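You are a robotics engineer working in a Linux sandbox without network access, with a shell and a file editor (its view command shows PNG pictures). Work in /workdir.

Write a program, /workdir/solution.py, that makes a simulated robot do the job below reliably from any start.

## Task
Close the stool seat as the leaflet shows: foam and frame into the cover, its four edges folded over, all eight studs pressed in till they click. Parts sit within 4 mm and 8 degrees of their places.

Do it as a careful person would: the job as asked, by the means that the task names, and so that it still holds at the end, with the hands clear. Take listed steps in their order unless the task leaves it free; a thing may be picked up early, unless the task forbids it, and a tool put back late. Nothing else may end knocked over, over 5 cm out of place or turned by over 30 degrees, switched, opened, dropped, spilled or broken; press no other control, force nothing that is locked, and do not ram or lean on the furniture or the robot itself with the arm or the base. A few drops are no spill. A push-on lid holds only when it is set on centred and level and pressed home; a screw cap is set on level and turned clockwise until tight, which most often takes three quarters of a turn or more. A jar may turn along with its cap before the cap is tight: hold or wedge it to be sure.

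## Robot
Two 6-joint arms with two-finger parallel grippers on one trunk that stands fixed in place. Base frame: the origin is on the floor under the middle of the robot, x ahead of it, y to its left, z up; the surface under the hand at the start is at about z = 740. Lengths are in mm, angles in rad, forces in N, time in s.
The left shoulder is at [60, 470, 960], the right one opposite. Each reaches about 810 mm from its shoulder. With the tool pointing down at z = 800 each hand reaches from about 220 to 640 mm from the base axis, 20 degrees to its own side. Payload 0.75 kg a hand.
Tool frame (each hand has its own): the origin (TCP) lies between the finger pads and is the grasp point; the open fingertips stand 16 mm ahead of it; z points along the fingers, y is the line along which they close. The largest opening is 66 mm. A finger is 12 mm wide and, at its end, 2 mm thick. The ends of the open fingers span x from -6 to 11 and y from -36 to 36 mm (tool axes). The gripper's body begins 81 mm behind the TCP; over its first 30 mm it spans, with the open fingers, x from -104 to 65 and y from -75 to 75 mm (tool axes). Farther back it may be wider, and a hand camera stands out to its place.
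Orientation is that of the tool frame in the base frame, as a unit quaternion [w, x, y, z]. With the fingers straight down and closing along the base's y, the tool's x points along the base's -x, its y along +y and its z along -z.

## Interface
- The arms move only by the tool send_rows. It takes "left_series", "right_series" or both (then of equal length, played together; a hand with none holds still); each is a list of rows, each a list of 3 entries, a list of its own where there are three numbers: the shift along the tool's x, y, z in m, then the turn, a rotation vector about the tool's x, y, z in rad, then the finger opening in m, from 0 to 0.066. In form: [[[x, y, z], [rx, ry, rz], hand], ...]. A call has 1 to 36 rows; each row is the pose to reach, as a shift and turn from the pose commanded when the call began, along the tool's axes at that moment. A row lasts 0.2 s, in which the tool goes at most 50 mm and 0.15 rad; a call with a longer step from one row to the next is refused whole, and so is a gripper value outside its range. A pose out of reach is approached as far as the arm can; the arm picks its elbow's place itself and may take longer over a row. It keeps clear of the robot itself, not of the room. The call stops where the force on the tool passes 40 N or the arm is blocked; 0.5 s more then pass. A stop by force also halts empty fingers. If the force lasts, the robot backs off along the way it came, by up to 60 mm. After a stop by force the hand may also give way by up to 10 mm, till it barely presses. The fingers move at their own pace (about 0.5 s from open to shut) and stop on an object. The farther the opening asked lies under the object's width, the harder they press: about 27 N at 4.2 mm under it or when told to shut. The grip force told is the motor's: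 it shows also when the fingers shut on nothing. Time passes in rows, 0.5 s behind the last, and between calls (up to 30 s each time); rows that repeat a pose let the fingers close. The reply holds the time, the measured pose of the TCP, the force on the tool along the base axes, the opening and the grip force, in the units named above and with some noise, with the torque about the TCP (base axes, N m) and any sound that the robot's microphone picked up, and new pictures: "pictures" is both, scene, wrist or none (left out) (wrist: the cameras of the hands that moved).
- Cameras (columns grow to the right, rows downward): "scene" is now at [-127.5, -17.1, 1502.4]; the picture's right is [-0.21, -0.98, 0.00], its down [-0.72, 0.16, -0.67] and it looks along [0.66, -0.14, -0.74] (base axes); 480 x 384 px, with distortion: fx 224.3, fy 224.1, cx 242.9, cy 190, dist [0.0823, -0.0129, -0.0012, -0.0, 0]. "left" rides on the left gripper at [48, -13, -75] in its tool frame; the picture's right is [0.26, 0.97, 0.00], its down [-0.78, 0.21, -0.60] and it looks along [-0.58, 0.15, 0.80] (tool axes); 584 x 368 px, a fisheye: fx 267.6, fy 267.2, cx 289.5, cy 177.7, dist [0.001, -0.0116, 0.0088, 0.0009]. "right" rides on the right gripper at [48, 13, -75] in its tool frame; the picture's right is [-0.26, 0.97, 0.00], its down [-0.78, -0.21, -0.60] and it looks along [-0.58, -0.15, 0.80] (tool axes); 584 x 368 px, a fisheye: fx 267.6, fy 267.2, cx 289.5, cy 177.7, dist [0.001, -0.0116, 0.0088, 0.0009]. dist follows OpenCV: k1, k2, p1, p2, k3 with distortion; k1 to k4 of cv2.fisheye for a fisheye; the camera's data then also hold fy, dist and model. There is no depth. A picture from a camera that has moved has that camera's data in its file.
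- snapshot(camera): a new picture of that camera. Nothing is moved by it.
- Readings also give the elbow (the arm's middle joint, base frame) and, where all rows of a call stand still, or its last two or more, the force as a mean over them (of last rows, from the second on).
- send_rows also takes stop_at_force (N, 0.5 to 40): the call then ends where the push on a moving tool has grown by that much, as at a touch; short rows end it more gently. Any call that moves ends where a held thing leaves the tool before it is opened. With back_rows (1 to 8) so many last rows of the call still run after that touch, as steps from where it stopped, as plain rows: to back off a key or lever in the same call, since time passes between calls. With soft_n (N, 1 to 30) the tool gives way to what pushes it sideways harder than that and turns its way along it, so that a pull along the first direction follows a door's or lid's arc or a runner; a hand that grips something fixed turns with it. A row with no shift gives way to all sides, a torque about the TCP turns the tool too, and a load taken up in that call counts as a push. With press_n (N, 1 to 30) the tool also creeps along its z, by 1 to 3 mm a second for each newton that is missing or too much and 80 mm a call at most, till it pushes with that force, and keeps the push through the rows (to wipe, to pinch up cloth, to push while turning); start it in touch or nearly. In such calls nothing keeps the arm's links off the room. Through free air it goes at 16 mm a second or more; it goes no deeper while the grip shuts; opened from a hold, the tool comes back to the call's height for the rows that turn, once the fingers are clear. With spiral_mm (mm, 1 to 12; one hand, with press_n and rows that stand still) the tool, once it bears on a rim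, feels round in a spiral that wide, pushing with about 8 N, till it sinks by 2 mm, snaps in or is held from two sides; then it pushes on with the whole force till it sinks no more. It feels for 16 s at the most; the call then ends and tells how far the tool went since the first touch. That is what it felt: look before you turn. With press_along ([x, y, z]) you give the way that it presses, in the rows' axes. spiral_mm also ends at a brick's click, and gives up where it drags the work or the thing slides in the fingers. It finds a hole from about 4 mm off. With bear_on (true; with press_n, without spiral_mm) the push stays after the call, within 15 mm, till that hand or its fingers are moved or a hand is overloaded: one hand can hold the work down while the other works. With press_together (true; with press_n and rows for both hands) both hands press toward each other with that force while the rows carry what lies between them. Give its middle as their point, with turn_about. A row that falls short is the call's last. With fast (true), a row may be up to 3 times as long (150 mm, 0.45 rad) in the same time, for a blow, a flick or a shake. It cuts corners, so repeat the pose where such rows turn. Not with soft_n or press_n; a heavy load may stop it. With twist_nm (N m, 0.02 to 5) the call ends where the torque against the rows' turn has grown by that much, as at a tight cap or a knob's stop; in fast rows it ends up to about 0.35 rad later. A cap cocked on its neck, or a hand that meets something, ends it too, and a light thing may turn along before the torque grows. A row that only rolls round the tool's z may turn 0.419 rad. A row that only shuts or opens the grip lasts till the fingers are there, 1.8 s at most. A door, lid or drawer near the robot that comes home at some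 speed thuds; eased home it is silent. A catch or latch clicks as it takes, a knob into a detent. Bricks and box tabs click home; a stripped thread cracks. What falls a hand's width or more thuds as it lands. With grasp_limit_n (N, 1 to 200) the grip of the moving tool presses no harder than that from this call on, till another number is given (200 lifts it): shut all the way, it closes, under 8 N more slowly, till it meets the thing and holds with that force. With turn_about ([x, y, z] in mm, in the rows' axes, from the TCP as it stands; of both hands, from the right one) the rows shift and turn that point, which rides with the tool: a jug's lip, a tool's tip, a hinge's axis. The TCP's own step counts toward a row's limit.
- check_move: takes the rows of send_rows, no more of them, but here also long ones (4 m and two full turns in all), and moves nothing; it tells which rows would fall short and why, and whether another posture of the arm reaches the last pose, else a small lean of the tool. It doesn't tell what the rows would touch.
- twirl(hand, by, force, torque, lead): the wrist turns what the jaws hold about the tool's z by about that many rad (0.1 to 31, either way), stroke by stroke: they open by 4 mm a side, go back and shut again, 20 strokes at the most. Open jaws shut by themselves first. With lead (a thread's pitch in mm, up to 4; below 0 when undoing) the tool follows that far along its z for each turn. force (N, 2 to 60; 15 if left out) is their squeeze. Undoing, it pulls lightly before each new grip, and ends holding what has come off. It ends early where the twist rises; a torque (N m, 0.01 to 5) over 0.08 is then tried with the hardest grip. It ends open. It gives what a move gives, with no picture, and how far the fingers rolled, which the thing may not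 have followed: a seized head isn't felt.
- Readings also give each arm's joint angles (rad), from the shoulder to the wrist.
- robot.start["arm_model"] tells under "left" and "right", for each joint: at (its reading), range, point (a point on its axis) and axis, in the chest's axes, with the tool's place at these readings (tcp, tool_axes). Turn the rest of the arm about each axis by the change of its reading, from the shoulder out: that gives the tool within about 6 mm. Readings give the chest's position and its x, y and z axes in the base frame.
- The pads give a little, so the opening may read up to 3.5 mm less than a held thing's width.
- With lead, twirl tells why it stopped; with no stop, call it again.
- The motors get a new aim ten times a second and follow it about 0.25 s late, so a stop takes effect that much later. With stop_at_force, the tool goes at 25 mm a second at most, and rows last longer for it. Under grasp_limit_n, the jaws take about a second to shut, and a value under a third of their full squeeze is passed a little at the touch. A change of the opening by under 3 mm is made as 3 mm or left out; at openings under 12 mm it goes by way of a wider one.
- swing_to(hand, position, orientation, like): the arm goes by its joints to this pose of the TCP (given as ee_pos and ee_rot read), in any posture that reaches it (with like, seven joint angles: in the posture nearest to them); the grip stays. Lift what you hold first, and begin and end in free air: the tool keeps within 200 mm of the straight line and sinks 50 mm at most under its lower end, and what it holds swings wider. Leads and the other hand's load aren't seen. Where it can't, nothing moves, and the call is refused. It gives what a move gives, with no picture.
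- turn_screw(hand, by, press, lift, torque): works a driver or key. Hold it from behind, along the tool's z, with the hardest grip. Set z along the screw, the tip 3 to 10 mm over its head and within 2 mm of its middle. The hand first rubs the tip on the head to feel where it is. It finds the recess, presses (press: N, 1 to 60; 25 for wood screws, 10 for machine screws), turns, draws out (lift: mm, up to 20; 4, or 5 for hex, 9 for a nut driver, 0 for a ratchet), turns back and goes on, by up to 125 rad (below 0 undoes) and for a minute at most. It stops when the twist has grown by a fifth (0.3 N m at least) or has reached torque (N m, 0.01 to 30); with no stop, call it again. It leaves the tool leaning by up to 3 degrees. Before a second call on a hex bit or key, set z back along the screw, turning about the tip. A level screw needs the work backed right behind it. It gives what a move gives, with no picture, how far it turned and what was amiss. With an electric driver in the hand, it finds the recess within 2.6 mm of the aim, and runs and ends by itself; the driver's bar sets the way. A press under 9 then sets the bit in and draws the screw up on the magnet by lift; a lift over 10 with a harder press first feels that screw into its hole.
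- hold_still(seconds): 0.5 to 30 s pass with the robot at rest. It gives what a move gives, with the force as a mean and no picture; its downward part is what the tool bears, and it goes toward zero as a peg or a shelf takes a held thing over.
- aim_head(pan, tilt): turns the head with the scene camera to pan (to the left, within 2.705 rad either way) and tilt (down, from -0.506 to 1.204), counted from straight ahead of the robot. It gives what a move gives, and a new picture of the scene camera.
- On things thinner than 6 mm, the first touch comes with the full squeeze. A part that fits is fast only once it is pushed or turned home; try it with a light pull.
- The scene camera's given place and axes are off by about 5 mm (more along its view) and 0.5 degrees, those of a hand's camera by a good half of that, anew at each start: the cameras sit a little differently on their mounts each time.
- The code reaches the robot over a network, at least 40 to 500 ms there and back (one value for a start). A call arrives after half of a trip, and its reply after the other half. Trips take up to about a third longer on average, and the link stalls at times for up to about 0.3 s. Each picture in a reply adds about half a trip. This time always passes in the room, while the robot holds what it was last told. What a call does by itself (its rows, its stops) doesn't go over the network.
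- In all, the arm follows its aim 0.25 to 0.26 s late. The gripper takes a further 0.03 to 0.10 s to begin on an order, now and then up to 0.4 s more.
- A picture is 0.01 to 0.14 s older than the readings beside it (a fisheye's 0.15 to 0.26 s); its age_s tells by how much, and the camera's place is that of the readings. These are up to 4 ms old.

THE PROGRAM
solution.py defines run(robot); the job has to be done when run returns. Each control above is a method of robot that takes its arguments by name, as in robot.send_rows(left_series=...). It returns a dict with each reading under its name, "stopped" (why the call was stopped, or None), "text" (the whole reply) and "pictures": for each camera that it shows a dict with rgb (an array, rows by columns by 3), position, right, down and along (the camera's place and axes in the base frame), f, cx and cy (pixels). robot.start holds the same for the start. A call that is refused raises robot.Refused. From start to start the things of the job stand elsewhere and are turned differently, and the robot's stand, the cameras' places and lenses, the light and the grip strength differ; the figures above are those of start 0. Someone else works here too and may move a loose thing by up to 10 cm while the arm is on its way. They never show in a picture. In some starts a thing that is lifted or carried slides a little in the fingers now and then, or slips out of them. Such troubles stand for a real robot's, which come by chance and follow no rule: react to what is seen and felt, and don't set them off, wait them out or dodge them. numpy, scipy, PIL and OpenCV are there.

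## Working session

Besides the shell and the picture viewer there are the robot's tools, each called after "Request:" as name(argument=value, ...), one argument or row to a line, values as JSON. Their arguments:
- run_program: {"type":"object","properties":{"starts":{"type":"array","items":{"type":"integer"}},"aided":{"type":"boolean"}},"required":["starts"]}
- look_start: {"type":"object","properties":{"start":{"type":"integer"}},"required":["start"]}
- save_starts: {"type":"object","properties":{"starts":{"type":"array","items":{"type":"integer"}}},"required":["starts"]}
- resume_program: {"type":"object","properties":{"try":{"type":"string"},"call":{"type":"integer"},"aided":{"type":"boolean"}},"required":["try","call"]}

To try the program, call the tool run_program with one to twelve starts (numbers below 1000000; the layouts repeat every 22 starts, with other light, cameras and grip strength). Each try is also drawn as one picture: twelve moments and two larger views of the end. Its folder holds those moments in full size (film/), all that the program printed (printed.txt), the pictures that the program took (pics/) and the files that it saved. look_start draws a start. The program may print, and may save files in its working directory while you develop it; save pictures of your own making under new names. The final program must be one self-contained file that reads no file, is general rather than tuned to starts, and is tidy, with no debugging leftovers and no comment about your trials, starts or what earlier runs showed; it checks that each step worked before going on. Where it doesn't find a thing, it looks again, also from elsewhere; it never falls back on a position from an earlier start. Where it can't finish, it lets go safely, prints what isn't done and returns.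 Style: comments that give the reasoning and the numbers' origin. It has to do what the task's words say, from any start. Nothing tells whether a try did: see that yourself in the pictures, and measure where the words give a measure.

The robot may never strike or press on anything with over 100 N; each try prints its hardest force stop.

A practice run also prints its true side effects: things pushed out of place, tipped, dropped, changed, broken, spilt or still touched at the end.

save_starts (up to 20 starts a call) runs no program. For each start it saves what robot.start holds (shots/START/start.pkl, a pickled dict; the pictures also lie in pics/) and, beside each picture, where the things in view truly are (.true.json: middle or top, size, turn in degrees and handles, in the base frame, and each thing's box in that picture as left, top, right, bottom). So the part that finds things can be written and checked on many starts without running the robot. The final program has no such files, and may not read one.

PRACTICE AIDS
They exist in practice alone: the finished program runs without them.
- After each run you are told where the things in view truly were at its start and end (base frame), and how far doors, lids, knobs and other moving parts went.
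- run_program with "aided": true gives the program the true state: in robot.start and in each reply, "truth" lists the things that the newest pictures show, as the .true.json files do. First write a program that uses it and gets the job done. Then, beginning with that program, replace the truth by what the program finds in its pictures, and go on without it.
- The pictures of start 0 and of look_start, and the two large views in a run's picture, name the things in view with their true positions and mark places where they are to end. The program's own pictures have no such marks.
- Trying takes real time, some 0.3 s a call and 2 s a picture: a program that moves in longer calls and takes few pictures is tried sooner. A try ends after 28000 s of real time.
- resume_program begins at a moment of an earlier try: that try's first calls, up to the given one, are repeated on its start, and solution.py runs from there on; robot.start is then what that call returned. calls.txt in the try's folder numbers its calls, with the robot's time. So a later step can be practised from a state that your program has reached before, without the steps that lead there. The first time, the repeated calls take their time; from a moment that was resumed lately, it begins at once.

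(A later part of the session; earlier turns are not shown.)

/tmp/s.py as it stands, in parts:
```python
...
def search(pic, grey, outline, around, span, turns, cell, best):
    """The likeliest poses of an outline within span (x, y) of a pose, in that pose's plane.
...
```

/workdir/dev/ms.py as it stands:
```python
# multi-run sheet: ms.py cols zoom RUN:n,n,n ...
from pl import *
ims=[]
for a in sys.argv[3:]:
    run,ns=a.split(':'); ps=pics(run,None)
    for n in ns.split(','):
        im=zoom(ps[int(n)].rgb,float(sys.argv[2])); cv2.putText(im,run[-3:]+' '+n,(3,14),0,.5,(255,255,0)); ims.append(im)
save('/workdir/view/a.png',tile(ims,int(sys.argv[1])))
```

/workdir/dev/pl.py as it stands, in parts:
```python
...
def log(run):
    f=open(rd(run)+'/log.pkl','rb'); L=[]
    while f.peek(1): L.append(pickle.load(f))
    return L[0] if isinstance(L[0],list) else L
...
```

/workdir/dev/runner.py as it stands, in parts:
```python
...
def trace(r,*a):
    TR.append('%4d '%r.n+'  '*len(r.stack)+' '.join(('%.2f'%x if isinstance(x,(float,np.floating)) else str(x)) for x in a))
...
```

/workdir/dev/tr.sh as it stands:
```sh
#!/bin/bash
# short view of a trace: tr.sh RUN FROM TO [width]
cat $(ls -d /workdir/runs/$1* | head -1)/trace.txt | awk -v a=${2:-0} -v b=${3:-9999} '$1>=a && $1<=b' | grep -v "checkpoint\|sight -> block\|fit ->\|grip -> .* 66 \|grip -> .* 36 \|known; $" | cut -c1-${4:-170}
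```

```bash
cd /workdir; dev/tr.sh 061_start23 560 830 200
```

```text
 565   locate -> cover(370.4 -1.4 740.1 y90.5 t0.0)T(364 2 764 y-89 t0)
 565 press_stud 0
 565   clamp right (44.4 99.0 67.4 y0.0 t150.0) 0
 567     see_seated -> (265.9 68.0 814.0 y90.5 t0.4)T(261 70 807 t0)
 570     grip -> right 0 52.9 at [268.88  53.81 795.94] F[-2.5 -4.1  5.2]
 579   grip -> left 0 0.0 at [325.96 440.65 998.05] F[ 0.9  0.1 -1.1]
 581   see_seated -> (265.4 66.0 820.0 y90.5 t0.6)T(261 71 813 t1)
 586   push -> left at [267.19  62.55 830.85] F[ 2.2 -3.2 13.5]
 587     !! heard snap stopped None press_stud/push
 587   push -> left at [266.69  62.86 829.7 ] F[-1.1 -4.4 15. ]
 591 draw_cover [367.   0. 740.]
 591 press_stud 1
 592   clamp left (-44.4 99.0 67.4 y-180.0 t150.0) 1
 595     see_seated -> (266.3 -71.2 814.0 y90.5 t0.4)T(264 -68 807 t0)
 598     grip -> left 0 52.7 at [269.73 -55.87 793.54] F[-0.9  1.7  5.4]
 607   grip -> right 0 0.0 at [ 322.8  -443.59  992.78] F[4.6 0.  0.5]
 609   see_seated -> (266.5 -70.2 820.4 y90.5 t1.2)T(264 -70 814 t1)
 618   push -> right at [267.28 -68.11 831.25] F[-1.7 -1.  14.8]
 619     !! heard snap stopped None press_stud/push
 619   push -> right at [266.94 -68.67 829.33] F[ 0.9  1.3 18.1]
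 623 draw_cover [367.   0. 740.]
 623 press_stud 2
 624   clamp right (44.4 -99.0 67.4 y0.0 t150.0) 2
 627     see_seated -> (467.8 69.8 814.4 y90.5 t0.2)T(463 74 807 t0)
 632     grip -> right 0 52.9 at [465.45  54.8  794.27] F[7.6 6.  6.6]
 641   grip -> left 0 0.0 at [324.93 444.02 995.87] F[ 3.2  0.4 -0.1]
 643   see_seated -> (470.3 69.5 817.3 y90.5 t0.4)T(466 75 808 t0)
 647   push -> left at [471.16  68.74 825.05] F[ 1.3 -0.1 11. ]
 648   push -> left at [471.1   69.17 824.63] F[ 1.7 -1.8 14.9]
 649   push -> left at [471.05  69.65 824.62] F[-1.3  0.6 18.9]
 650   push -> left at [470.96  69.75 824.6 ] F[ 6.6 -4.5 24.9]
 654 draw_cover [367.   0. 740.]
 654 press_stud 3
 655   clamp left (-44.4 -99.0 67.4 y-180.0 t150.0) 3
 658     see_seated -> (471.7 -71.5 814.4 y90.5 t0.5)T(469 -66 807 t0)
 662     grip -> left 0 52.9 at [467.35 -58.3  793.78] F[-7.2  6.3  4.4]
 671   grip -> right 0 0.0 at [ 322.22 -442.08  992.81] F[ 3.  -0.6 -1.6]
 673   see_seated -> (471.4 -69.1 822.6 y90.5 t1.8)T(468 -67 816 t2)
 684   push -> right at [473.48 -66.92 834.45] F[ 4.9  3.4 14.1]
 685     !! heard snap stopped None press_stud/push
 685   push -> right at [472.37 -67.43 832.2 ] F[-0.5  0.8 18.2]
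 689 draw_cover [367.   0. 740.]
 689 press_stud 4
 690   grip -> left 0 0.0 at [471.81 -61.8  860.58] F[ 3.4 -2.4 -2.8]
 692   TROUBLE in see_seated a stud is not in its hole
 692 recover
 696   locate -> cover(372.3 -3.7 740.2 y90.1 t0.0)T(368 0 764 y-89 t0)
 696 set_stud
 696   take_stud
 696     study stud(309.8 116.5 814.1 y90.5 t0.0) sure=False pin=0
 699       TROUBLE in see_stud a stud is not where it was
 699 recover
 703   locate -> cover(372.4 -3.7 740.2 y90.1 t0.0)T(368 0 764 y-89 t0)
 703 set_stud
 703 draw_cover [367.   0. 740.]
 703 press_stud 4
 704   grip -> left 0 0.0 at [326.86 440.36 992.97] F[ 5.   0.  -0.7]
 706   see_seated -> (313.1 112.5 813.8 y90.1 t0.6)T(307 116 807 t0)
 710     !! heard pop, snap stopped None press_stud/push
 710   push -> left at [314.28 112.3  820.23] F[-1.  -0.1 15.4]
 711   push -> left at [314.3  112.42 820.22] F[ 1.6 -2.5 20.1]
 712   push -> left at [314.4  112.39 820.22] F[ 2.  -2.4 24.7]
 713 draw_cover [367.   0. 740.]
 713 press_stud 5
 714   grip -> right 0 0.0 at [ 323.74 -441.69  994.05] F[ 4.  -0.3 -0.6]
 716   see_seated -> (314.5 -120.5 813.8 y90.1 t1.1)T(312 -118 807 t0)
 720     !! heard snap stopped None press_stud/push
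 720   push -> right at [ 315.89 -120.21  819.91] F[-1.1  0.2 16.5]
 721 draw_cover [367.   0. 740.]
 721 press_stud 6
 722   grip -> left 0 0.0 at [327.09 438.77 994.59] F[ 8.3 -0.7  1.5]
 724   see_seated -> (430.0 112.5 814.0 y90.1 t0.6)T(424 118 807 t0)
 728   !! heard snap stopped None press_stud
 729 draw_cover [367.   0. 740.]
 729 press_stud 7
 730   grip -> right 0 0.0 at [ 329.08 -439.05  993.63] F[10.7  2.   2.4]
 732   see_seated -> (430.7 -120.5 814.0 y90.1 t0.5)T(428 -116 807 t0)
 735   !! heard snap stopped None press_stud
 736 draw_cover [367.   0. 740.]
 736 press_stud 2
 736   clamp right (44.4 -99.0 67.4 y0.0 t150.0) 2
 739     see_seated -> (474.1 66.4 814.5 y90.1 t0.3)T(469 71 807 t0)
 743     grip -> right 0 52.9 at [470.97  50.38 794.33] F[0.1 0.7 5.6]
 751   grip -> left 0 0.0 at [326.94 441.35 994.28] F[ 7.6 -1.8  2.2]
 753   see_seated -> (474.3 65.3 818.3 y90.1 t0.8)T(469 71 810 t1)
 761   push -> left at [473.83  64.77 825.9 ] F[ 3.  -1.  10.4]
 762   push -> left at [473.66  65.6  825.16] F[-1.7  0.5 13.6]
 763     !! heard snap stopped None press_stud/push
 763   push -> left at [473.87  65.07 824.87] F[-3.6  0.8 16.5]
 767 draw_cover [367.   0. 740.]
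 767 press_stud 4
 768   grip -> left 0 0.0 at [325.2  440.08 996.56] F[ 7.7 -1.9  0.9]
 770   see_seated -> (314.7 112.0 813.4 y90.1 t1.0)T(309 115 806 t0)
 775   push -> left at [316.06 111.26 820.52] F[ 4.2 -4.1 18.1]
 776   push -> left at [316.06 111.29 820.65] F[ 2.2 -0.7 19.4]
 777   push -> left at [316.06 111.29 820.65] F[ 2.5 -0.1 23.2]
 778   push -> left at [316.06 111.28 820.74] F[-1.8  4.8 22.4]
 779   push -> left at [316.15 111.4  820.63] F[ 3.1 -1.  32.4]
 780 draw_cover [367.   0. 740.]
 780 press_stud 4
 780   grip -> left 0 0.0 at [314.12 112.19 890.1 ] F[ 0.1  0.8 -5.9]
 782   see_seated -> (314.2 111.7 813.3 y90.1 t0.8)T(309 115 806 t0)
 786   push -> left at [315.23 111.42 820.41] F[-0.4  2.3 14.6]
 787   push -> left at [315.29 111.48 820.44] F[-0.1  2.  19.6]
 788   push -> left at [315.44 111.48 820.33] F[ 2.5 -3.  26.3]
 789 draw_cover [367.   0. 740.]
 789 press_stud 0
 790   clamp right (44.4 99.0 67.4 y0.0 t150.0) 0
 792     see_seated -> (271.0 64.8 814.0 y90.1 t0.7)T(266 67 807 t0)
 795     grip -> right 0 52.9 at [273.17  52.33 795.76] F[2.8 2.4 6.9]
 803   grip -> left 0 0.0 at [327.57 438.57 994.22] F[ 8.8 -1.7  2.1]
 805   see_seated -> (269.8 64.0 819.9 y90.1 t0.9)T(265 68 813 t1)
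 809   push -> left at [271.01  62.06 830.68] F[-1.4 -0.8 15.7]
 810     !! heard snap stopped None press_stud/push
 810   push -> left at [270.19  62.28 829.31] F[ 1.4 -5.6 17.6]
```

```bash
cd /workdir; dev/tr.sh 061_start32 530 620 200
```

```text
 532 draw_cover [367.   0. 740.]
 532 press_stud 2
 533   clamp right (43.2 -99.0 66.2 y0.0 t144.0) 2
 536     see_seated -> (468.0 78.4 814.6 y90.6 t0.7)T(465 80 807 t0)
 540     grip -> right 0 52.8 at [465.74  62.86 794.61] F[-5.  -4.9  5.2]
 547   grip -> left 0 0.0 at [ 328.14  433.54 1014.32] F[ 6.5 -0.2  1.7]
 549   see_seated -> (470.4 78.0 817.2 y90.6 t0.4)T(467 79 808 t0)
 556   push -> left at [471.95  79.5  825.02] F[ 1.6 -0.5 10.2]
 557   push -> left at [472.07  80.32 824.01] F[ 6.4 -3.2 18. ]
 558   push -> left at [471.87  80.34 824.04] F[ 0.  -0.1 19.5]
 559   push -> left at [471.65  80.74 824.02] F[ 6.9 -5.  23.7]
 560   push -> left at [471.59  80.83 823.9 ] F[12.4 -8.6 30. ]
 564 draw_cover [367.   0. 740.]
 564 press_stud 3
 565   clamp left (-44.4 -99.0 67.4 y-180.0 t150.0) 3
 568     see_seated -> (474.8 -62.8 815.5 y90.6 t5.7)T(472 -60 809 t9)
 576       !! heard thud stopped None press_stud/clamp/grip
 576     grip -> left 0 52.8 at [470.33 -48.16 795.1 ] F[ 1.9 -1.   6.4]
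 585   grip -> right 0 0.0 at [ 324.84 -442.31  996.8 ] F[ 0.4 -1.4 -2.7]
 587   see_seated -> (475.2 -61.7 821.1 y90.6 t1.6)T(473 -62 815 t2)
 598   push -> right at [476.75 -59.4  833.12] F[ 0.7 -1.4 13.6]
 599     !! heard snap stopped None press_stud/push
 599   push -> right at [476.41 -59.63 831.19] F[ 5.6  3.9 17.5]
 603 draw_cover [367.   0. 740.]
 603 press_stud 4
 604   grip -> left 0 0.0 at [477.94 -56.19 860.56] F[ 10.  -10.2  -3.3]
 606   see_seated -> (315.9 120.8 814.8 y90.6 t0.7)T(312 122 807 t0)
 612     !! heard pop, snap stopped None press_stud/push
 612   push -> left at [314.97 122.01 820.03] F[ 6.  -4.3 15.7]
 613   push -> left at [315.02 122.1  820.08] F[ 5.1 -5.  17.7]
 614   push -> left at [314.97 122.13 820.04] F[ 3.  -4.  20.3]
 615   push -> left at [314.88 122.31 820.07] F[ 6.6 -7.3 24.6]
 616 draw_cover [367.   0. 740.]
 616 press_stud 5
 617   grip -> right 0 0.0 at [ 327.01 -439.97  994.99] F[9.  2.2 0.5]
 619   see_seated -> (317.4 -112.1 814.1 y90.6 t0.6)T(316 -112 807 t0)
```

```bash
cd /workdir; grep -E "^ *[0-9]+ (survey|put_in|fold|set_stud|press_stud|recover)" runs/061_start41/trace.txt | cut -c1-40 | tr '\n' ';'; echo; dev/tr.sh 061_start41 375 470 190
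```

```text
   0 survey;  62 put_in foam; 118 put_in frame; 156 fold 1; 170 fold 3; 197 fold 0; 210 fold 2; 228 set_stud; 281 set_stud; 316 set_stud; 350 set_stud; 382 set_stud; 395 recover; 400 set_stud; 422 set_stud; 430 recover; 435 set_stud; 469 set_stud; 504 set_stud; 545 set_stud; 595 press_stud 0; 621 press_stud 1; 648 press_stud 2; 683 press_stud 3; 712 press_stud 4; 723 press_stud 5; 732 press_stud 6; 744 press_stud 7; 753 press_stud 2; 785 press_stud 4; 795 press_stud 6; 805 press_stud 2; 832 press_stud 4; 843 press_stud 6; 852 press_stud 0; 879 press_stud 1; 909 press_stud 3; 940 press_stud 5; 950 press_stud 7; 963 press_stud 2; 988 press_stud 4; 998 press_stud 6;
 379   lower -> True 0.9@5.4/0.0 1.3@3.4/0.0 1.2@2.2/0.0 0.2@1.0/0.0 0.7@-0.2/0.0 0.8@-2.9/0.0 1.3@-2.8/0.0 0.2@-5.6/-0.1 0.1@-6.9/0.5 0.1@-9.9/0.2 0.3@-11.3/0.4 0.4@-14.0/-0.1 Fz[3 2 3 2 3 
 382   see_seated -> (236.8 -66.8 814.5 y91.0 t0.4)T(241 -69 807 t0)
 382 set_stud
 382   take_stud
 385       note_studs -> 2 known; (715 297 760 t2 p9)
 385     see_stud -> stud(715.4 296.9 760.2 y-159.6 t2.1) sure=True pin=9T(719 290 754 t0)
 387       note_studs -> 2 known; (716 297 761 t1 p9)
 387     see_stud -> stud(715.6 297.1 761.1 y-159.6 t1.3) sure=True pin=9T(719 290 754 t0)
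 393     grip -> left 0 18.5 at [718.72 296.96 762.  ] F[20.5 -5.9 -6. ]
 395   see_held -> held[ 6.14 -0.44 15.24] lean 30.2 False world(700.6 299.3 845.8 y-159.6 t1.4) tip[700.76 299.79 824.81]T(706 294 842 t0)
 395 TROUBLE in set_stud the stud does not show in the fingers
 395 recover
 400   locate -> cover(341.2 3.2 740.1 y91.0 t0.0)T(343 2 764 y-90 t0)
 400 set_stud
 401   see_held -> held[ 2.97  0.63 11.67] lean 30.7 True world(326.6 441.6 996.5 y-0.2 t30.7) tip[315.89 441.45 978.44]T(330 440 992 t30)
 401   plan_setting -> [6, 0.07033704328550416]
 403     see_held -> held[ 3.1   0.51 11.46] lean 30.7 True world(396.5 120.3 864.6 y4.2 t0.3) tip[396.49 120.23 843.56]T(399 117 858 t1)
 403   see_eyelet -> [395.14 122.68 808.47]
 407     see_held -> held[ 3.17  0.48 11.36] lean 30.1 True world(395.0 123.4 837.0 y4.1 t0.8) tip[395.2  123.56 815.95]T(398 120 830 t1)
 407   see_eyelet -> [394.4  122.46 808.57]
 419   lower -> True 1.3@5.4/0.0 1.2@3.3/0.0 0.4@2.3/0.0 1.4@1.7/0.0 1.6@0.4/0.0 1.2@-0.9/0.0 0.9@-3.5/0.0 1.7@-6.7/-1.2 1.5@-8.4/-2.0 1.2@-9.1/-1.7 0.8@-11.1/-1.2 0.3@-13.6/-1.3 Fz[3 3 2 2 
 422   see_seated -> (396.1 123.1 813.7 y91.0 t0.9)T(399 120 807 t0)
 422 set_stud
 422   take_stud
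 422     study stud(590.1 213.8 749.2 y-66.5 t179.8) sure=True pin=5
 425         note_studs -> 1 known; (591 217 747 t180 p9)
 425       see_stud -> stud(591.3 216.8 746.5 y-66.5 t179.9) sure=True pin=9T(595 210 754 t180)
 428       note_studs -> 1 known; (589 215 748 t179 p13)
 428     see_stud -> stud(589.2 215.2 748.3 y46.5 t179.2) sure=True pin=13T(595 210 754 t180)
 430     TROUBLE in see_stud a stud is not where it was
 430 recover
 435   locate -> cover(340.9 3.2 740.1 y90.9 t0.0)T(343 2 764 y-89 t0)
 435 set_stud
 435   take_stud
 435     sweep 1 14
 436       locate -> cover(340.9 3.2 740.1 y90.9 t0.0)T(343 2 764 y-89 t0)
 445       note_studs -> 1 known; (592 214 746 t179 p9)
 445     study stud(591.7 214.0 746.1 y-24.6 t179.2) sure=True pin=9
 447         note_studs -> 1 known; (590 211 746 t180 p10)
 447       see_stud -> stud(589.7 210.8 746.1 y-24.6 t179.6) sure=True pin=10T(595 210 754 t180)
 450       note_studs -> 1 known; (592 214 748 t180 p12)
 450     see_stud -> stud(591.6 213.6 748.4 y-24.6 t179.7) sure=True pin=12T(595 210 754 t180)
 452       note_studs -> 1 known; (591 214 749 t179 p14)
 452     see_stud -> stud(591.2 214.0 748.7 y-24.6 t179.5) sure=True pin=14T(595 210 754 t180)
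 456     grip -> left 0 18.4 at [593.83 210.73 750.97] F[-6.2  2.7  4.9]
 458   see_held -> held[ 6.44  0.14 13.  ] lean -128.9 True world(579.7 234.2 827.7 y119.8 t179.1) tip[579.96 234.06 848.66]T(585 230 833 t179)
 458   lay_down left
 466   study stud(360.9 338.9 753.6 y-126.7 t93.7) sure=False pin=0
 469       note_studs -> 1 known; (364 339 749 t91 p9)
 469     see_stud -> stud(363.5 339.2 749.1 y60.6 t90.8) sure=True pin=9T(372 342 750 t90)
 469 set_stud
 469   take_stud
```

```bash
cd /workdir; dev/tr.sh 061_start18 275 312 230; dev/tr.sh 061_start18 425 480 230
```

```text
 279     grip -> right 0 18.6 at [ 514.52 -232.05  758.88] F[ 6.1  0.9 -0.9]
 281   see_held -> held[ 3.84 -0.35 11.09] lean 24.9 True world(514.3 -248.7 848.7 y90.0 t0.3) tip[ 514.33 -248.86  827.72]T(520 -251 841 t0)
 281   plan_setting -> [5, 1.8089719857788413]
 283     see_held -> held[ 3.85 -0.25 11.12] lean 25.5 True world(309.9 -130.4 867.8 y103.5 t0.5) tip[ 310.1  -130.45  846.85]T(316 -133 861 t0)
 283   see_eyelet -> [ 308.86 -131.6   810.57]
 287     see_held -> held[ 3.92 -0.31 11.08] lean 24.7 True world(309.3 -131.8 839.6 y103.5 t1.0) tip[ 309.09 -131.54  818.59]T(315 -134 833 t1)
 287   see_eyelet -> [ 308.84 -132.08  810.56]
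 299   lower -> True 0.9@5.6/0.0 1.0@4.6/0.0 1.4@1.3/0.0 0.6@0.4/0.0 0.3@0.3/0.0 2.3@-2.5/0.0 2.6@-2.4/0.0 0.4@-5.2/0.2 0.2@-5.6/2.1 0.6@-8.9/1.8 0.8@-11.3/2.0 0.7@-13.1/2.3 Fz[2 2 3 2 3 1 4 3 4 4 3 9]
 302   TROUBLE in see_seated a stud is not in its hole
 302 recover
 307   locate -> cover(370.9 -13.8 740.2 y89.3 t0.0)T(375 -14 764 y-90 t0)
 307 set_stud
 307   take_stud
 309       note_studs -> 6 known; (670 200 759 t0 p14) (608 185 760 t1 p13)
 309     see_stud -> stud(607.8 184.7 760.1 y141.8 t1.4) sure=True pin=13T(612 186 754 t0)
 311       note_studs -> 6 known; (607 185 761 t1 p13)
 311     see_stud -> stud(607.4 185.1 761.0 y141.8 t0.8) sure=True pin=13T(612 186 754 t0)
 435   lower -> True 1.3@4.5/0.0 1.3@3.3/0.0 0.8@3.2/0.0 0.9@1.4/0.0 1.0@-0.6/0.0 1.2@-1.4/0.0 0.6@-4.6/0.0 0.5@-4.5/1.0 0.4@-6.5/1.9 0.8@-10.0/1.4 1.0@-12.8/0.1 0.8@-13.9/-0.3 Fz[2 2 2 2 2 2 1 2 2 3 3 2]
 438   see_seated -> (472.5 54.9 813.8 y89.3 t1.0)T(476 55 807 t0)
 438 set_stud
 438   take_stud
 441       note_studs -> 2 known; (705 -475 762 t1 p10)
 441     see_stud -> stud(704.8 -474.8 761.9 y-177.3 t1.2) sure=True pin=10T(709 -472 754 t0)
 443       note_studs -> 2 known; (704 -475 763 t1 p10)
 443     see_stud -> stud(704.3 -474.6 763.2 y-177.3 t0.6) sure=True pin=10T(709 -472 754 t0)
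 453     grip -> right 0 18.6 at [ 708.54 -475.45  762.47] F[1.7 0.6 2.1]
 455   see_held -> held[ 5.26 -0.24 12.45] lean 30.0 True world(689.9 -465.7 849.6 y-29.9 t0.5) tip[ 690.09 -465.67  828.6 ]T(695 -464 840 t0)
 455   plan_setting -> [5, 1.9810954168479138]
 457     see_held -> held[ 5.16 -0.2  12.67] lean 30.4 True world(312.9 -127.3 866.7 y113.8 t0.4) tip[ 313.05 -127.28  845.72]T(314 -125 814 t45) T(319 -129 860 t1)
 458     smooth left 2
 459       grip -> left 0 0.0 at [325.39 440.22 996.45] F[ 1.4  0.2 -0.6]
 466         sight -> cover n226/312 s0.97 (368.9 -13.6 742.1 y89.3 t0.5)T(375 -15 764 y-90 t0)
 466       inspect -> {0, 1, 2, 3} seat(0.2 1.4 44.0 y-0.1 t0.0)T(374 -15 794 y-90 t0)T(376 -16 764 y-90 t0)[('left ', -0.0), ('right', -0.0), ('front', -0.0), ('back ', -0.0)]
 466   TROUBLE in see_eyelet an eyelet does not show
 466 recover
 470   locate -> cover(371.4 -14.0 740.1 y89.4 t0.0)T(375 -15 764 y-90 t0)
 470 set_stud
 471   see_held -> held[ 5.13 -0.26 13.51] lean 30.1 True world(321.9 -441.5 998.6 y-0.0 t30.3) tip[ 311.35 -441.48  980.49]T(324 -442 993 t30)
 471   plan_setting -> [3, 0.052532498155765994]
 473     see_held -> held[ 5.07 -0.27 13.86] lean 30.0 True world(470.8 -84.8 862.8 y3.1 t0.4) tip[470.68 -84.88 841.78]T(474 -84 855 t0)
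 473   see_eyelet -> [470.91 -85.47 808.62]
 477     see_held -> held[ 5.11 -0.28 13.98] lean 29.5 True world(471.1 -85.8 837.2 y2.8 t0.7) tip[471.39 -85.83 816.19]T(475 -86 829 t0)
 477   see_eyelet -> [470.82 -85.39 809.02]
```

```bash
cd /workdir; dev/tr.sh 061_start41 590 1010 140 | grep -v "draw_cover\|grip -> .* 0.0 at" | head -120
```

```text
 595   locate -> cover(370.5 5.0 740.1 y89.6 t0.0)T(371 3 764 y-91 t0)
 595 press_stud 0
 595   clamp right (44.4 99.0 67.4 y0.0 t150.0) 0
 598     see_seated -> (265.4 76.3 814.5 y89.6 t0.3)T(270 75 807 t0)
 601     grip -> right 0 52.9 at [268.08  60.69 794.06] F[0.8 0.9 5.6]
 612   see_seated -> (265.3 74.3 819.7 y89.6 t0.9)T(269 75 813 t1)
 616   push -> left at [265.63  72.57 829.59] F[-0.7  1.1 15.3]
 617     !! heard snap stopped None press_stud/push
 617   push -> left at [265.04  72.27 828.02] F[ 0.7 -2.8 15.9]
 621 press_stud 1
 622   clamp left (-44.4 99.0 67.4 y-180.0 t150.0) 1
 625     see_seated -> (264.0 -62.8 813.8 y89.6 t0.5)T(267 -64 807 t0)
 628     grip -> left 0 52.9 at [267.6  -47.32 794.04] F[ 2.6 -2.7  6.6]
 639   see_seated -> (263.3 -62.5 821.0 y89.6 t1.2)T(267 -66 814 t1)
 643   push -> right at [263.57 -60.45 831.08] F[-2.  -2.8 14.4]
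 644     !! heard snap stopped None press_stud/push
 644   push -> right at [262.69 -60.49 829.77] F[ 1.4  2.7 16.7]
 648 press_stud 2
 649   clamp right (44.4 -99.0 67.4 y0.0 t150.0) 2
 652     see_seated -> (467.1 75.5 814.5 y89.6 t0.4)T(472 71 807 t0)
 656     grip -> right 0 54.1 at [462.88  59.16 790.92] F[6.9 5.3 4.7]
 667   see_seated -> (467.7 73.6 818.3 y89.6 t0.5)T(472 71 810 t1)
 675   push -> left at [468.33  71.95 826.04] F[ 4.5 -2.3 10.3]
 676   push -> left at [467.89  72.64 824.27] F[-3.1  2.1 13.1]
 677   push -> left at [467.99  72.78 823.74] F[ 0.8 -1.4 17.3]
 678   push -> left at [468.19  72.65 823.67] F[ 8.6 -4.6 22.1]
 679   push -> left at [468.11  72.73 823.45] F[13.7 -8.  27.3]
 683 press_stud 3
 684   clamp left (-44.4 -99.0 67.4 y-180.0 t150.0) 3
 687     see_seated -> (468.6 -66.8 814.1 y89.7 t0.9)T(471 -70 807 t0)
 690     grip -> left 0 54.1 at [465.65 -51.97 791.47] F[-1.8  2.7  4.4]
 701   see_seated -> (468.9 -65.8 816.5 y89.6 t0.2)T(472 -70 807 t0)
 706   push -> right at [470.46 -64.69 825.53] F[-9.3 -6.5 12.3]
 707   push -> right at [470.77 -65.13 824.73] F[ 5.3  3.2 15.2]
 708     !! heard snap stopped None press_stud/push
 708   push -> right at [470.34 -64.78 824.34] F[ 1.6  2.6 19.6]
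 712 press_stud 4
 715   see_seated -> (311.2 121.6 813.8 y89.7 t1.0)T(315 120 807 t0)
 720   push -> left at [312.08 120.9  820.15] F[-0.2  2.9 12.5]
 721     !! heard pop stopped None press_stud/push
 721   push -> left at [312.11 120.76 819.54] F[ 1.9 -1.7 18. ]
 722   push -> left at [312.27 120.68 819.32] F[ 5.9 -6.  25.1]
 723 press_stud 5
 726   see_seated -> (309.7 -111.1 814.0 y89.6 t0.2)T(312 -114 808 t1)
 730   push -> right at [ 310.23 -111.23  821.27] F[ 1.2  3.1 16.6]
 731     !! heard snap stopped None press_stud/push
 731   push -> right at [ 309.55 -111.54  820.57] F[-0.5  0.4 18.4]
 732 press_stud 6
 735   see_seated -> (426.8 121.1 813.4 y89.6 t1.0)T(431 118 806 t0)
 739   push -> left at [427.21 120.7  819.99] F[-2.6  2.5 14.3]
 740   push -> left at [427.32 120.58 819.96] F[ 1.9 -2.2 18.7]
 741   push -> left at [427.36 120.55 819.85] F[ 8.6 -7.5 23.1]
 742   push -> left at [427.19 120.64 819.72] F[-0.4  1.4 23.4]
 743   push -> left at [427.07 120.65 819.65] F[-0.1  1.1 27.7]
 744 press_stud 7
 747   see_seated -> (425.7 -111.7 814.1 y89.7 t0.6)T(428 -116 808 t1)
 752     !! heard snap stopped None press_stud/push
 752   push -> right at [ 426.46 -111.11  820.86] F[ 2.1  4.4 16.9]
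 753 press_stud 2
 753   clamp right (43.2 -99.0 66.2 y0.0 t144.0) 2
 756     see_seated -> (469.7 75.5 814.0 y89.6 t0.1)T(474 71 806 t0)
 761     grip -> right 0 54.1 at [466.35  59.57 791.9 ] F[-10.3  -7.8   2.9]
 771   see_seated -> (470.0 73.2 818.4 y89.6 t0.5)T(474 70 810 t1)
 777   push -> left at [471.86  72.65 825.28] F[-4.4  1.3  8.9]
 778   push -> left at [471.87  72.47 824.31] F[ 5.7 -5.4 13.1]
 779   push -> left at [471.75  72.55 823.91] F[ 2.5 -5.  17.4]
 780   push -> left at [471.56  72.45 823.7 ] F[ 2.5 -3.1 19.2]
 781   push -> left at [471.44  72.55 823.41] F[ 9.2 -8.5 25.4]
 785 press_stud 4
 788   see_seated -> (312.0 120.7 813.8 y89.7 t0.4)T(316 119 807 t0)
 792   push -> left at [312.36 120.49 819.66] F[-0.2  0.6 13.9]
 793   push -> left at [312.3  120.36 819.54] F[ 2.5 -3.  20.3]
 794   push -> left at [312.32 120.3  819.44] F[ 6.6 -7.1 24.8]
 795 press_stud 6
 797   see_seated -> (427.9 120.2 813.3 y89.6 t0.8)T(432 117 806 t0)
 801   push -> left at [427.78 119.62 819.98] F[ 3.3 -1.6 16.5]
 802   push -> left at [427.78 119.53 819.89] F[ 0.8  0.5 16.2]
 803   push -> left at [427.84 119.45 819.74] F[ 6.8 -5.9 23.9]
 804   push -> left at [427.95 119.36 819.54] F[ 9.5 -8.3 29.6]
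 805 press_stud 2
 806   clamp right (44.4 -99.0 67.4 y0.0 t150.0) 2
 808     see_seated -> (470.7 73.7 813.9 y89.6 t0.4)T(476 69 806 t0)
 811     grip -> right 0 54.2 at [467.57  58.16 792.96] F[-3.3 -4.   5.2]
 820   see_seated -> (472.9 72.9 818.6 y89.6 t1.0)T(477 70 810 t1)
 824   push -> left at [475.21  71.61 828.33] F[-0.3  1.8  9.2]
 825   push -> left at [474.79  71.6  826.34] F[-1.1  1.4 12.8]
 826   push -> left at [474.    71.42 824.96] F[ 3.4 -3.  17. ]
 827   push -> left at [472.46  72.08 823.96] F[-1.7  0.2 19.3]
 828   push -> left at [472.37  72.08 823.65] F[10.2 -7.1 25.5]
 832 press_stud 4
 835   see_seated -> (311.3 121.7 813.5 y89.6 t0.2)T(316 121 807 t0)
 840   push -> left at [311.96 121.44 819.59] F[-0.5  0.6 15.3]
 841   push -> left at [311.94 121.42 819.51] F[ 1.7 -2.6 19.2]
 842   push -> left at [312.01 121.37 819.39] F[ 4.5 -4.7 25.3]
 843 press_stud 6
 845   see_seated -> (427.0 121.7 813.4 y89.7 t1.0)T(432 119 806 t0)
 849   push -> left at [426.03 120.5  820.03] F[ 1.4 -1.6 16.1]
 850   push -> left at [426.03 120.4  819.94] F[ 4.2 -4.5 19.2]
 851   push -> left at [426.18 120.37 819.8 ] F[ 7.1 -6.3 24.1]
 852 press_stud 0
 853   clamp right (44.4 99.0 67.4 y0.0 t150.0) 0
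 855     see_seated -> (266.6 76.1 813.7 y89.6 t0.2)T(272 75 806 t0)
 859     grip -> right 0 52.9 at [269.1   61.92 794.81] F[2.2 0.3 6.2]
 869   see_seated -> (266.1 74.4 819.5 y89.6 t1.2)T(270 75 813 t1)
 874   push -> left at [267.72  72.31 829.9 ] F[-1.9 -0.7 13.5]
 875     !! heard snap stopped None press_stud/push
 875   push -> left at [267.02  72.53 828.47] F[ 1.5 -4.  16.2]
 879 press_stud 1
 880   clamp left (-44.4 99.0 67.4 y-180.0 t150.0) 1
 883     see_seated -> (264.4 -62.6 813.5 y89.7 t0.6)T(267 -64 806 t0)
 886     grip -> left 0 52.8 at [268.37 -46.47 792.58] F[-1.7  3.   5.1]
 896   see_seated -> (263.7 -61.8 819.9 y89.7 t1.3)T(267 -65 813 t1)
 901   push -> right at [263.88 -58.91 830.38] F[-0.5  0.3 14.6]
 902   push -> right at [263.68 -58.83 829.39] F[ 2.6  4.5 18. ]
 903   push -> right at [263.42 -58.73 828.9 ] F[-0.6  5.3 22.1]
 904   push -> right at [263.29 -58.66 828.62] F[-1.7  5.2 22.5]
 905   push -> right at [263.03 -58.69 828.12] F[ 2.1  8.3 25.8]
 909 press_stud 3
 909   clamp left (-44.4 -99.0 67.4 y-180.0 t150.0) 3
 911     see_seated -> (467.9 -64.6 813.9 y89.6 t0.7)T(471 -68 806 t0)
```

```bash
cd /workdir; python3 dev/ms.py 3 0.8 061_start18:287,302,457 061_start41:395,428,430; dev/tr.sh 061_start18 480 640 160 | grep -v "see_held\|see_eyelet\|lower ->" | head -50
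```

```text
 492   see_seated -> (472.1 -85.9 813.9 y89.4 t0.9)T(475 -86 807 t0)
 492 set_stud
 492   take_stud
 492     sweep 1 14
 494       locate -> cover(371.5 -14.0 740.1 y89.5 t0.0)T(375 -15 764 y-90 t0)
 504       note_studs -> 1 known; (310 -119 818 t44 p8)
 508       note_studs -> 1 known; (309 -119 816 t45 p6)
 508     see_stud -> stud(309.2 -118.5 816.2 y98.3 t44.6) sure=True pin=6T(315 -125 813 t46)
 510       note_studs -> 1 known; (309 -118 816 t46 p6)
 510     see_stud -> stud(309.3 -118.1 816.2 y98.4 t45.7) sure=True pin=6T(315 -125 813 t46)
 518     grip -> right 0 18.6 at [ 309.21 -118.16  813.59] F[ 4.2  6.4 -0.8]
 520   plan_setting -> [5, 0.05899758554254497]
 541   see_seated -> (311.3 -131.5 813.5 y89.5 t0.3)T(315 -132 807 t0)
 541 draw_cover [367.   0. 740.]
 541 press_stud 0
 541   clamp right (44.4 99.0 67.4 y0.0 t150.0) 0
 544     see_seated -> (267.0 56.6 813.6 y89.5 t0.0)T(272 56 807 t0)
 548     grip -> right 0 53.0 at [270.39  41.76 794.54] F[-0.2 -2.9  6.1]
 557   grip -> left 0 0.0 at [322.48 440.98 994.39] F[ 1.9  0.4 -0.4]
 559   see_seated -> (267.9 55.9 820.3 y89.5 t1.3)T(273 57 813 t1)
 564   push -> left at [269.07  54.19 829.62] F[-2.4  0.7 12.2]
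 565     !! heard snap stopped None press_stud/push
 565   push -> left at [267.71  53.84 828.29] F[-0.7 -3.1 16.9]
 569 draw_cover [367.   0. 740.]
 571   sight -> cover n91/280 s0.85 (368.6 -12.3 741.6 y89.8 t0.5)T(373 -13 764 y-90 t0)
 580   locate -> cover(369.2 1.1 740.1 y89.6 t0.0)T(373 0 764 y-90 t0)
 580 press_stud 1
 580   clamp left (-44.4 99.0 67.4 y-180.0 t150.0) 1
 583     see_seated -> (264.9 -68.6 814.0 y89.6 t0.6)T(271 -69 807 t1)
 586     grip -> left 0 53.0 at [267.55 -54.02 794.99] F[ 0.4 -0.2  5.3]
 594   grip -> right 0 0.0 at [ 323.75 -442.05  995.86] F[ 2.4 -0.6 -2.1]
 596   see_seated -> (265.7 -67.8 820.4 y89.6 t1.5)T(271 -70 814 t1)
 600     !! heard snap stopped None press_stud/push
 600   push -> right at [266.9  -66.03 829.83] F[-3.1 -0.4 14.4]
 604 draw_cover [367.   0. 740.]
 604 press_stud 2
 605   clamp right (44.4 -99.0 67.4 y0.0 t150.0) 2
 608     see_seated -> (468.6 70.4 814.6 y89.6 t0.6)T(473 70 807 t0)
 612     grip -> right 0 54.1 at [466.98  54.45 792.79] F[6.6 6.2 5. ]
 619   grip -> left 0 0.0 at [324.45 443.28 995.67] F[ 1.5 -0.4 -1.5]
 621   see_seated -> (469.7 69.4 819.4 y89.6 t0.5)T(475 70 812 t1)
 625   push -> left at [471.02  68.35 829.22] F[ 4.4 -2.5 12.2]
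 626     !! heard snap stopped None press_stud/push
 626   push -> left at [470.75  68.58 827.55] F[-3.5  1.2 14.5]
 630 draw_cover [367.   0. 740.]
 630 press_stud 3
 631   clamp left (-44.4 -99.0 67.4 y-180.0 t150.0) 3
 634     see_seated -> (470.0 -68.8 813.7 y89.6 t0.4)T(476 -69 807 t0)
 640     grip -> left 0 53.0 at [466.99 -53.7  794.15] F[0.2 1.3 5.4]
```

```bash
cd /workdir; dev/tr.sh 061_start41 909 1010 140 | grep -v "draw_cover\|grip -> .* 0.0 at"; tail -3 runs/061_start41/printed.txt; python3 - <<'E'
import sys; sys.path.insert(0,'dev')
from pl import *
L=log('061_start41')
for e in L:
    if e['reply'].get('heard'): print(e['n'],e['tag'],e['reply']['heard'])
for e in L[::-1]:
    T=[t for t in e['reply'].get('truth') or [] if isinstance(t,dict) and t.get('name')=='seat stud']
    if len(T)>6: print(e['n']); [print(t) for t in T]; break
E
```

```text
 909 press_stud 3
 909   clamp left (-44.4 -99.0 67.4 y-180.0 t150.0) 3
 911     see_seated -> (467.9 -64.6 813.9 y89.6 t0.7)T(471 -68 806 t0)
 916     grip -> left 0 52.9 at [465.41 -49.5  794.27] F[-6.5  6.   4.7]
 924   see_seated -> (469.6 -64.7 816.6 y89.6 t0.5)T(473 -69 807 t0)
 932   push -> right at [471.07 -63.22 824.4 ] F[ 6.3  1.8 13.4]
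 933   push -> right at [471.1  -63.22 824.34] F[ 4.5  2.2 16.1]
 934   push -> right at [470.99 -63.46 824.33] F[ 6.3  3.5 19.5]
 935   push -> right at [470.91 -63.56 824.22] F[ 2.3  2.6 21.5]
 936   push -> right at [470.75 -63.69 824.13] F[ 5.6  5.1 28.4]
 940 press_stud 5
 943   see_seated -> (310.3 -111.5 813.5 y89.7 t1.7)T(313 -114 806 t0)
 947   push -> right at [ 310.06 -111.8   820.38] F[ 0.2 -1.4 18.5]
 948   push -> right at [ 310.1  -111.83  820.41] F[-1.5 -2.1 22.8]
 949   push -> right at [ 310.23 -111.78  820.38] F[ 4.6  4.3 28.5]
 950 press_stud 7
 952   see_seated -> (426.5 -111.3 813.8 y89.7 t1.7)T(429 -115 806 t0)
 959   push -> right at [ 425.9  -111.57  820.9 ] F[-1.  -2.  14.2]
 960   push -> right at [ 425.99 -111.58  820.81] F[-2.4 -4.3 19.8]
 961   push -> right at [ 425.99 -111.48  820.81] F[-3.5 -5.  21.9]
 962   push -> right at [ 426.15 -111.47  820.71] F[ 2.2  1.2 28.3]
 963 press_stud 2
 963   clamp right (43.2 -99.0 66.2 y0.0 t144.0) 2
 966     see_seated -> (471.3 75.9 814.6 y89.6 t0.2)T(476 71 807 t0)
 969     grip -> right 0 54.1 at [467.02  60.28 791.11] F[-2.4 -1.6  3.1]
 977   see_seated -> (470.5 73.6 820.3 y89.7 t1.2)T(474 72 813 t1)
 982   push -> left at [472.07  71.49 831.54] F[ 3.2 -1.6 13. ]
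 983   push -> left at [471.92  71.78 830.31] F[ 5.7 -2.7 15.5]
 984     !! heard snap stopped None press_stud/push
 984   push -> left at [470.94  71.9  828.21] F[10.9 -7.2 18.9]
 988 press_stud 4
 991   see_seated -> (312.1 122.6 813.7 y89.6 t0.7)T(316 122 807 t0)
 997     !! heard snap stopped None press_stud/push
 997   push -> left at [313.23 121.9  819.55] F[-1.6  0.  14.2]
 998 press_stud 6
1000   see_seated -> (427.8 123.2 813.8 y89.6 t0.7)T(432 121 807 t0)
1008     !! heard snap stopped None press_stud/push
1008   push -> left at [429.66 123.67 820.01] F[ 3.1 -0.3 14. ]
setting a stud: a stud is not where it was
snaps 8 clicked {0, 1, 2, 3, 4, 5, 6, 7}
calls 1010 pics 165 real 1850 s cpu 63
166 fold thud
193 fold thud
206 fold thud
224 fold thud
617 press_stud/push snap
644 press_stud/push snap
708 press_stud/push snap
721 press_stud/push pop
731 press_stud/push snap
752 press_stud/push snap
875 press_stud/push snap
984 press_stud/push snap
997 press_stud/push snap
1008 press_stud/push snap
1010
{'name': 'seat stud', 'centre': [433.0, 121.0, 806.0], 'size': [20.0, 20.0, 28.0], 'yaw': 105.0, 'tilt': 0, 'foot_top_z': [792.0, 820.0]}
{'name': 'seat stud', 'centre': [272.0, 75.0, 806.0], 'size': [20.0, 20.0, 28.0], 'yaw': -76.0, 'tilt': 0, 'foot_top_z': [792.0, 820.0]}
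{'name': 'seat stud', 'centre': [317.0, 122.0, 806.0], 'size': [20.0, 20.0, 28.0], 'yaw': 76.0, 'tilt': 0, 'foot_top_z': [792.0, 820.0]}
{'name': 'seat stud', 'centre': [476.0, 73.0, 806.0], 'size': [20.0, 20.0, 28.0], 'yaw': -13.0, 'tilt': 0, 'foot_top_z': [792.0, 820.0]}
{'name': 'seat stud', 'centre': [475.0, -67.0, 806.0], 'size': [20.0, 20.0, 28.0], 'yaw': -91.0, 'tilt': 0, 'foot_top_z': [792.0, 820.0]}
{'name': 'seat stud', 'centre': [271.0, -65.0, 806.0], 'size': [20.0, 20.0, 28.0], 'yaw': -27.0, 'tilt': 0, 'foot_top_z': [792.0, 820.0]}
{'name': 'seat stud', 'centre': [430.0, -113.0, 806.0], 'size': [20.0, 20.0, 28.0], 'yaw': 140.0, 'tilt': 0, 'foot_top_z': [792.0, 820.0]}
{'name': 'seat stud', 'centre': [314.0, -112.0, 806.0], 'size': [20.0, 20.0, 28.0], 'yaw': -110.0, 'tilt': 0, 'foot_top_z': [792.0, 820.0]}
```

View /workdir/view/a.png

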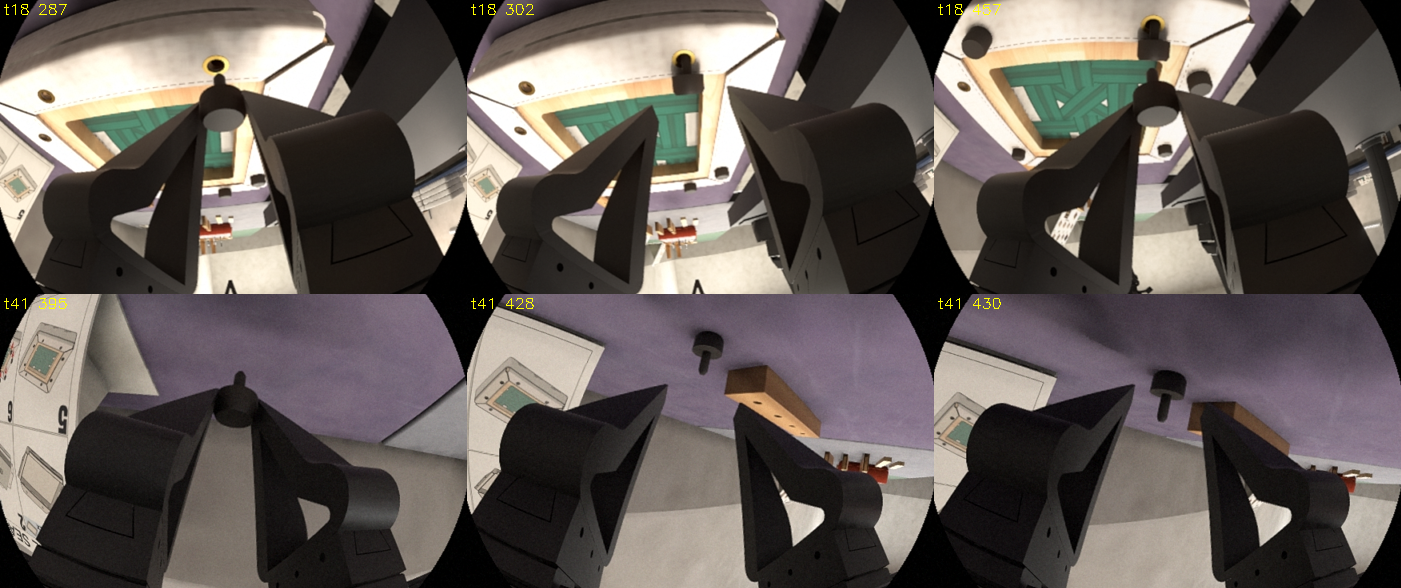

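```bash
cd /workdir; cat > dev/t10.py <<'E'
import sys,re,glob
rows=[]
for run in sys.argv[1:]:
  for d in sorted(glob.glob('/workdir/runs/%s*'%run)):
    try: L=open(d+'/trace.txt').read().split('\n')
    except: continue
    cur=None; done=set()
    for l in L+['9999 press_stud 9']:
        m=re.match(r' *(\d+) press_stud (\d)',l)
        if m:
            if cur and cur['k']<4 and len(cur['z'])>1 and cur['k'] not in done: rows.append(cur)
            if cur and cur['snap']: done.add(cur['k'])
            cur=dict(run=d[-11:],n=int(m[1]),k=int(m[2]),z=[],T=[],snap=False,w=None,F=0,zp=0)
        elif cur:
            m=re.search(r'see_seated -> \(\S+ \S+ (\S+) .*?T\(\S+ \S+ (\S+)',l)
            if m: cur['z'].append(float(m[1])); cur['T'].append(float(m[2]))
            m=re.search(r'grip -> \w+ 0 (5\S+) at \[\s*\S+\s+\S+\s+([\d.]+)',l)
            if m: cur['w']=(float(m[1]),float(m[2]))
            if 'heard' in l and 'snap' in l: cur['snap']=True
            m=re.search(r'push -> .*?([\d.]+) *\] F\[.*?([\d.]+) *\]',l)
            if m: cur['F']=float(m[2]); cur['zp']=float(m[1])
for r in sorted(rows,key=lambda r:r['z'][-1])[:int(28)]: print(r)
import numpy as np
for k in range(4):
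    R=[r for r in rows if r['k']==k]; print(k,len(R),'snap',sum(r['snap'] for r in R),'z',np.percentile([r['z'][-1] for r in R],[0,25,50,75,100]),'T',np.percentile([r['T'][-1] for r in R],[0,25,50,75,100]),'F',np.percentile([r['F'] for r in R],[25,50,75,100]))
print([r for r in rows if not r['snap'] and r['z'][-1]>819])
E
python3 dev/t10.py 058 061
```

```text
{'run': '061_start41', 'n': 683, 'k': 3, 'z': [814.1, 816.5], 'T': [807.0, 807.0], 'snap': True, 'w': (54.1, 791.47), 'F': 19.6, 'zp': 824.34}
{'run': '/061_start5', 'n': 671, 'k': 2, 'z': [814.1, 816.6], 'T': [807.0, 808.0], 'snap': True, 'w': (52.8, 796.21), 'F': 14.4, 'zp': 824.7}
{'run': '061_start13', 'n': 578, 'k': 2, 'z': [814.4, 816.9], 'T': [807.0, 808.0], 'snap': False, 'w': (54.0, 791.29), 'F': 26.0, 'zp': 823.17}
{'run': '061_start32', 'n': 532, 'k': 2, 'z': [814.6, 817.2], 'T': [807.0, 808.0], 'snap': False, 'w': (52.8, 794.61), 'F': 30.0, 'zp': 823.9}
{'run': '061_start23', 'n': 623, 'k': 2, 'z': [814.4, 817.3], 'T': [807.0, 808.0], 'snap': False, 'w': (52.9, 794.27), 'F': 24.9, 'zp': 824.6}
{'run': '061_start31', 'n': 607, 'k': 2, 'z': [814.7, 817.5], 'T': [807.0, 809.0], 'snap': True, 'w': (52.8, 795.15), 'F': 14.9, 'zp': 826.45}
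{'run': '061_start39', 'n': 619, 'k': 0, 'z': [814.1, 817.7], 'T': [807.0, 810.0], 'snap': True, 'w': (53.0, 796.57), 'F': 16.1, 'zp': 823.4}
{'run': '061_start13', 'n': 678, 'k': 2, 'z': [814.6, 818.2], 'T': [807.0, 810.0], 'snap': True, 'w': (54.0, 793.78), 'F': 19.3, 'zp': 823.56}
{'run': '061_start23', 'n': 736, 'k': 2, 'z': [814.5, 818.3], 'T': [807.0, 810.0], 'snap': True, 'w': (52.9, 794.33), 'F': 16.5, 'zp': 824.87}
{'run': '061_start31', 'n': 548, 'k': 0, 'z': [814.0, 818.3], 'T': [807.0, 812.0], 'snap': True, 'w': (52.8, 793.8), 'F': 16.5, 'zp': 823.91}
{'run': '061_start41', 'n': 648, 'k': 2, 'z': [814.5, 818.3], 'T': [807.0, 810.0], 'snap': False, 'w': (54.1, 790.92), 'F': 27.3, 'zp': 823.45}
{'run': '061_start39', 'n': 709, 'k': 3, 'z': [813.8, 818.4], 'T': [807.0, 811.0], 'snap': False, 'w': (54.2, 791.44), 'F': 27.2, 'zp': 822.71}
{'run': '061_start41', 'n': 753, 'k': 2, 'z': [814.0, 818.4], 'T': [806.0, 810.0], 'snap': False, 'w': (54.1, 791.9), 'F': 25.4, 'zp': 823.41}
{'run': '061_start31', 'n': 636, 'k': 3, 'z': [813.7, 818.5], 'T': [807.0, 810.0], 'snap': True, 'w': (52.8, 795.7), 'F': 14.3, 'zp': 825.26}
{'run': '061_start41', 'n': 805, 'k': 2, 'z': [813.9, 818.6], 'T': [806.0, 810.0], 'snap': False, 'w': (54.2, 792.96), 'F': 25.5, 'zp': 823.65}
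{'run': '061_start26', 'n': 680, 'k': 3, 'z': [814.0, 818.7], 'T': [807.0, 811.0], 'snap': True, 'w': (52.8, 794.71), 'F': 27.9, 'zp': 824.39}
{'run': '061_start24', 'n': 541, 'k': 2, 'z': [814.1, 819.0], 'T': [807.0, 813.0], 'snap': True, 'w': (54.0, 794.01), 'F': 14.8, 'zp': 827.53}
{'run': '061_start18', 'n': 604, 'k': 2, 'z': [814.6, 819.4], 'T': [807.0, 812.0], 'snap': True, 'w': (54.1, 792.79), 'F': 14.5, 'zp': 827.55}
{'run': '061_start14', 'n': 625, 'k': 2, 'z': [814.3, 819.5], 'T': [807.0, 812.0], 'snap': True, 'w': (54.1, 792.55), 'F': 16.0, 'zp': 826.25}
{'run': '/061_start5', 'n': 614, 'k': 0, 'z': [813.7, 819.5], 'T': [807.0, 813.0], 'snap': True, 'w': (53.1, 797.19), 'F': 16.4, 'zp': 829.73}
{'run': '061_start14', 'n': 593, 'k': 1, 'z': [813.6, 819.6], 'T': [807.0, 812.0], 'snap': True, 'w': (53.0, 795.29), 'F': 16.9, 'zp': 829.04}
{'run': '061_start39', 'n': 649, 'k': 1, 'z': [813.8, 819.6], 'T': [807.0, 812.0], 'snap': True, 'w': (53.0, 793.76), 'F': 19.5, 'zp': 823.89}
{'run': '061_start13', 'n': 549, 'k': 1, 'z': [814.0, 819.7], 'T': [807.0, 813.0], 'snap': True, 'w': (52.7, 793.63), 'F': 15.7, 'zp': 828.97}
{'run': '061_start26', 'n': 624, 'k': 1, 'z': [813.8, 819.7], 'T': [807.0, 813.0], 'snap': True, 'w': (52.8, 796.07), 'F': 13.8, 'zp': 829.93}
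{'run': '061_start41', 'n': 595, 'k': 0, 'z': [814.5, 819.7], 'T': [807.0, 813.0], 'snap': True, 'w': (52.9, 794.06), 'F': 15.9, 'zp': 828.02}
{'run': '061_start29', 'n': 636, 'k': 2, 'z': [814.1, 819.8], 'T': [807.0, 814.0], 'snap': True, 'w': (53.0, 794.99), 'F': 17.2, 'zp': 825.79}
{'run': '/061_start5', 'n': 642, 'k': 1, 'z': [813.7, 819.8], 'T': [807.0, 813.0], 'snap': True, 'w': (52.8, 795.1), 'F': 17.3, 'zp': 828.68}
{'run': '061_start24', 'n': 514, 'k': 1, 'z': [813.9, 819.9], 'T': [807.0, 814.0], 'snap': True, 'w': (52.9, 794.72), 'F': 15.3, 'zp': 828.96}
0 12 snap 12 z [817.7  819.65 820.4  820.9  821.4 ] T [810.  813.  813.5 815.  815. ] F [15.875 16.45  16.75  17.9  ]
1 12 snap 12 z [819.6  819.7  820.15 820.85 821.3 ] T [812. 813. 814. 814. 815.] F [14.475 16.15  17.    19.5  ]
2 18 snap 12 z [816.6   817.675 818.5   819.725 821.4  ] T [808.   809.25 810.   813.   815.  ] F [15.475 18.4   25.275 30.   ]
3 13 snap 12 z [816.5 818.7 820.7 821.6 822.8] T [807. 811. 813. 815. 817.] F [14.5 15.5 18.2 27.9]
[]
```

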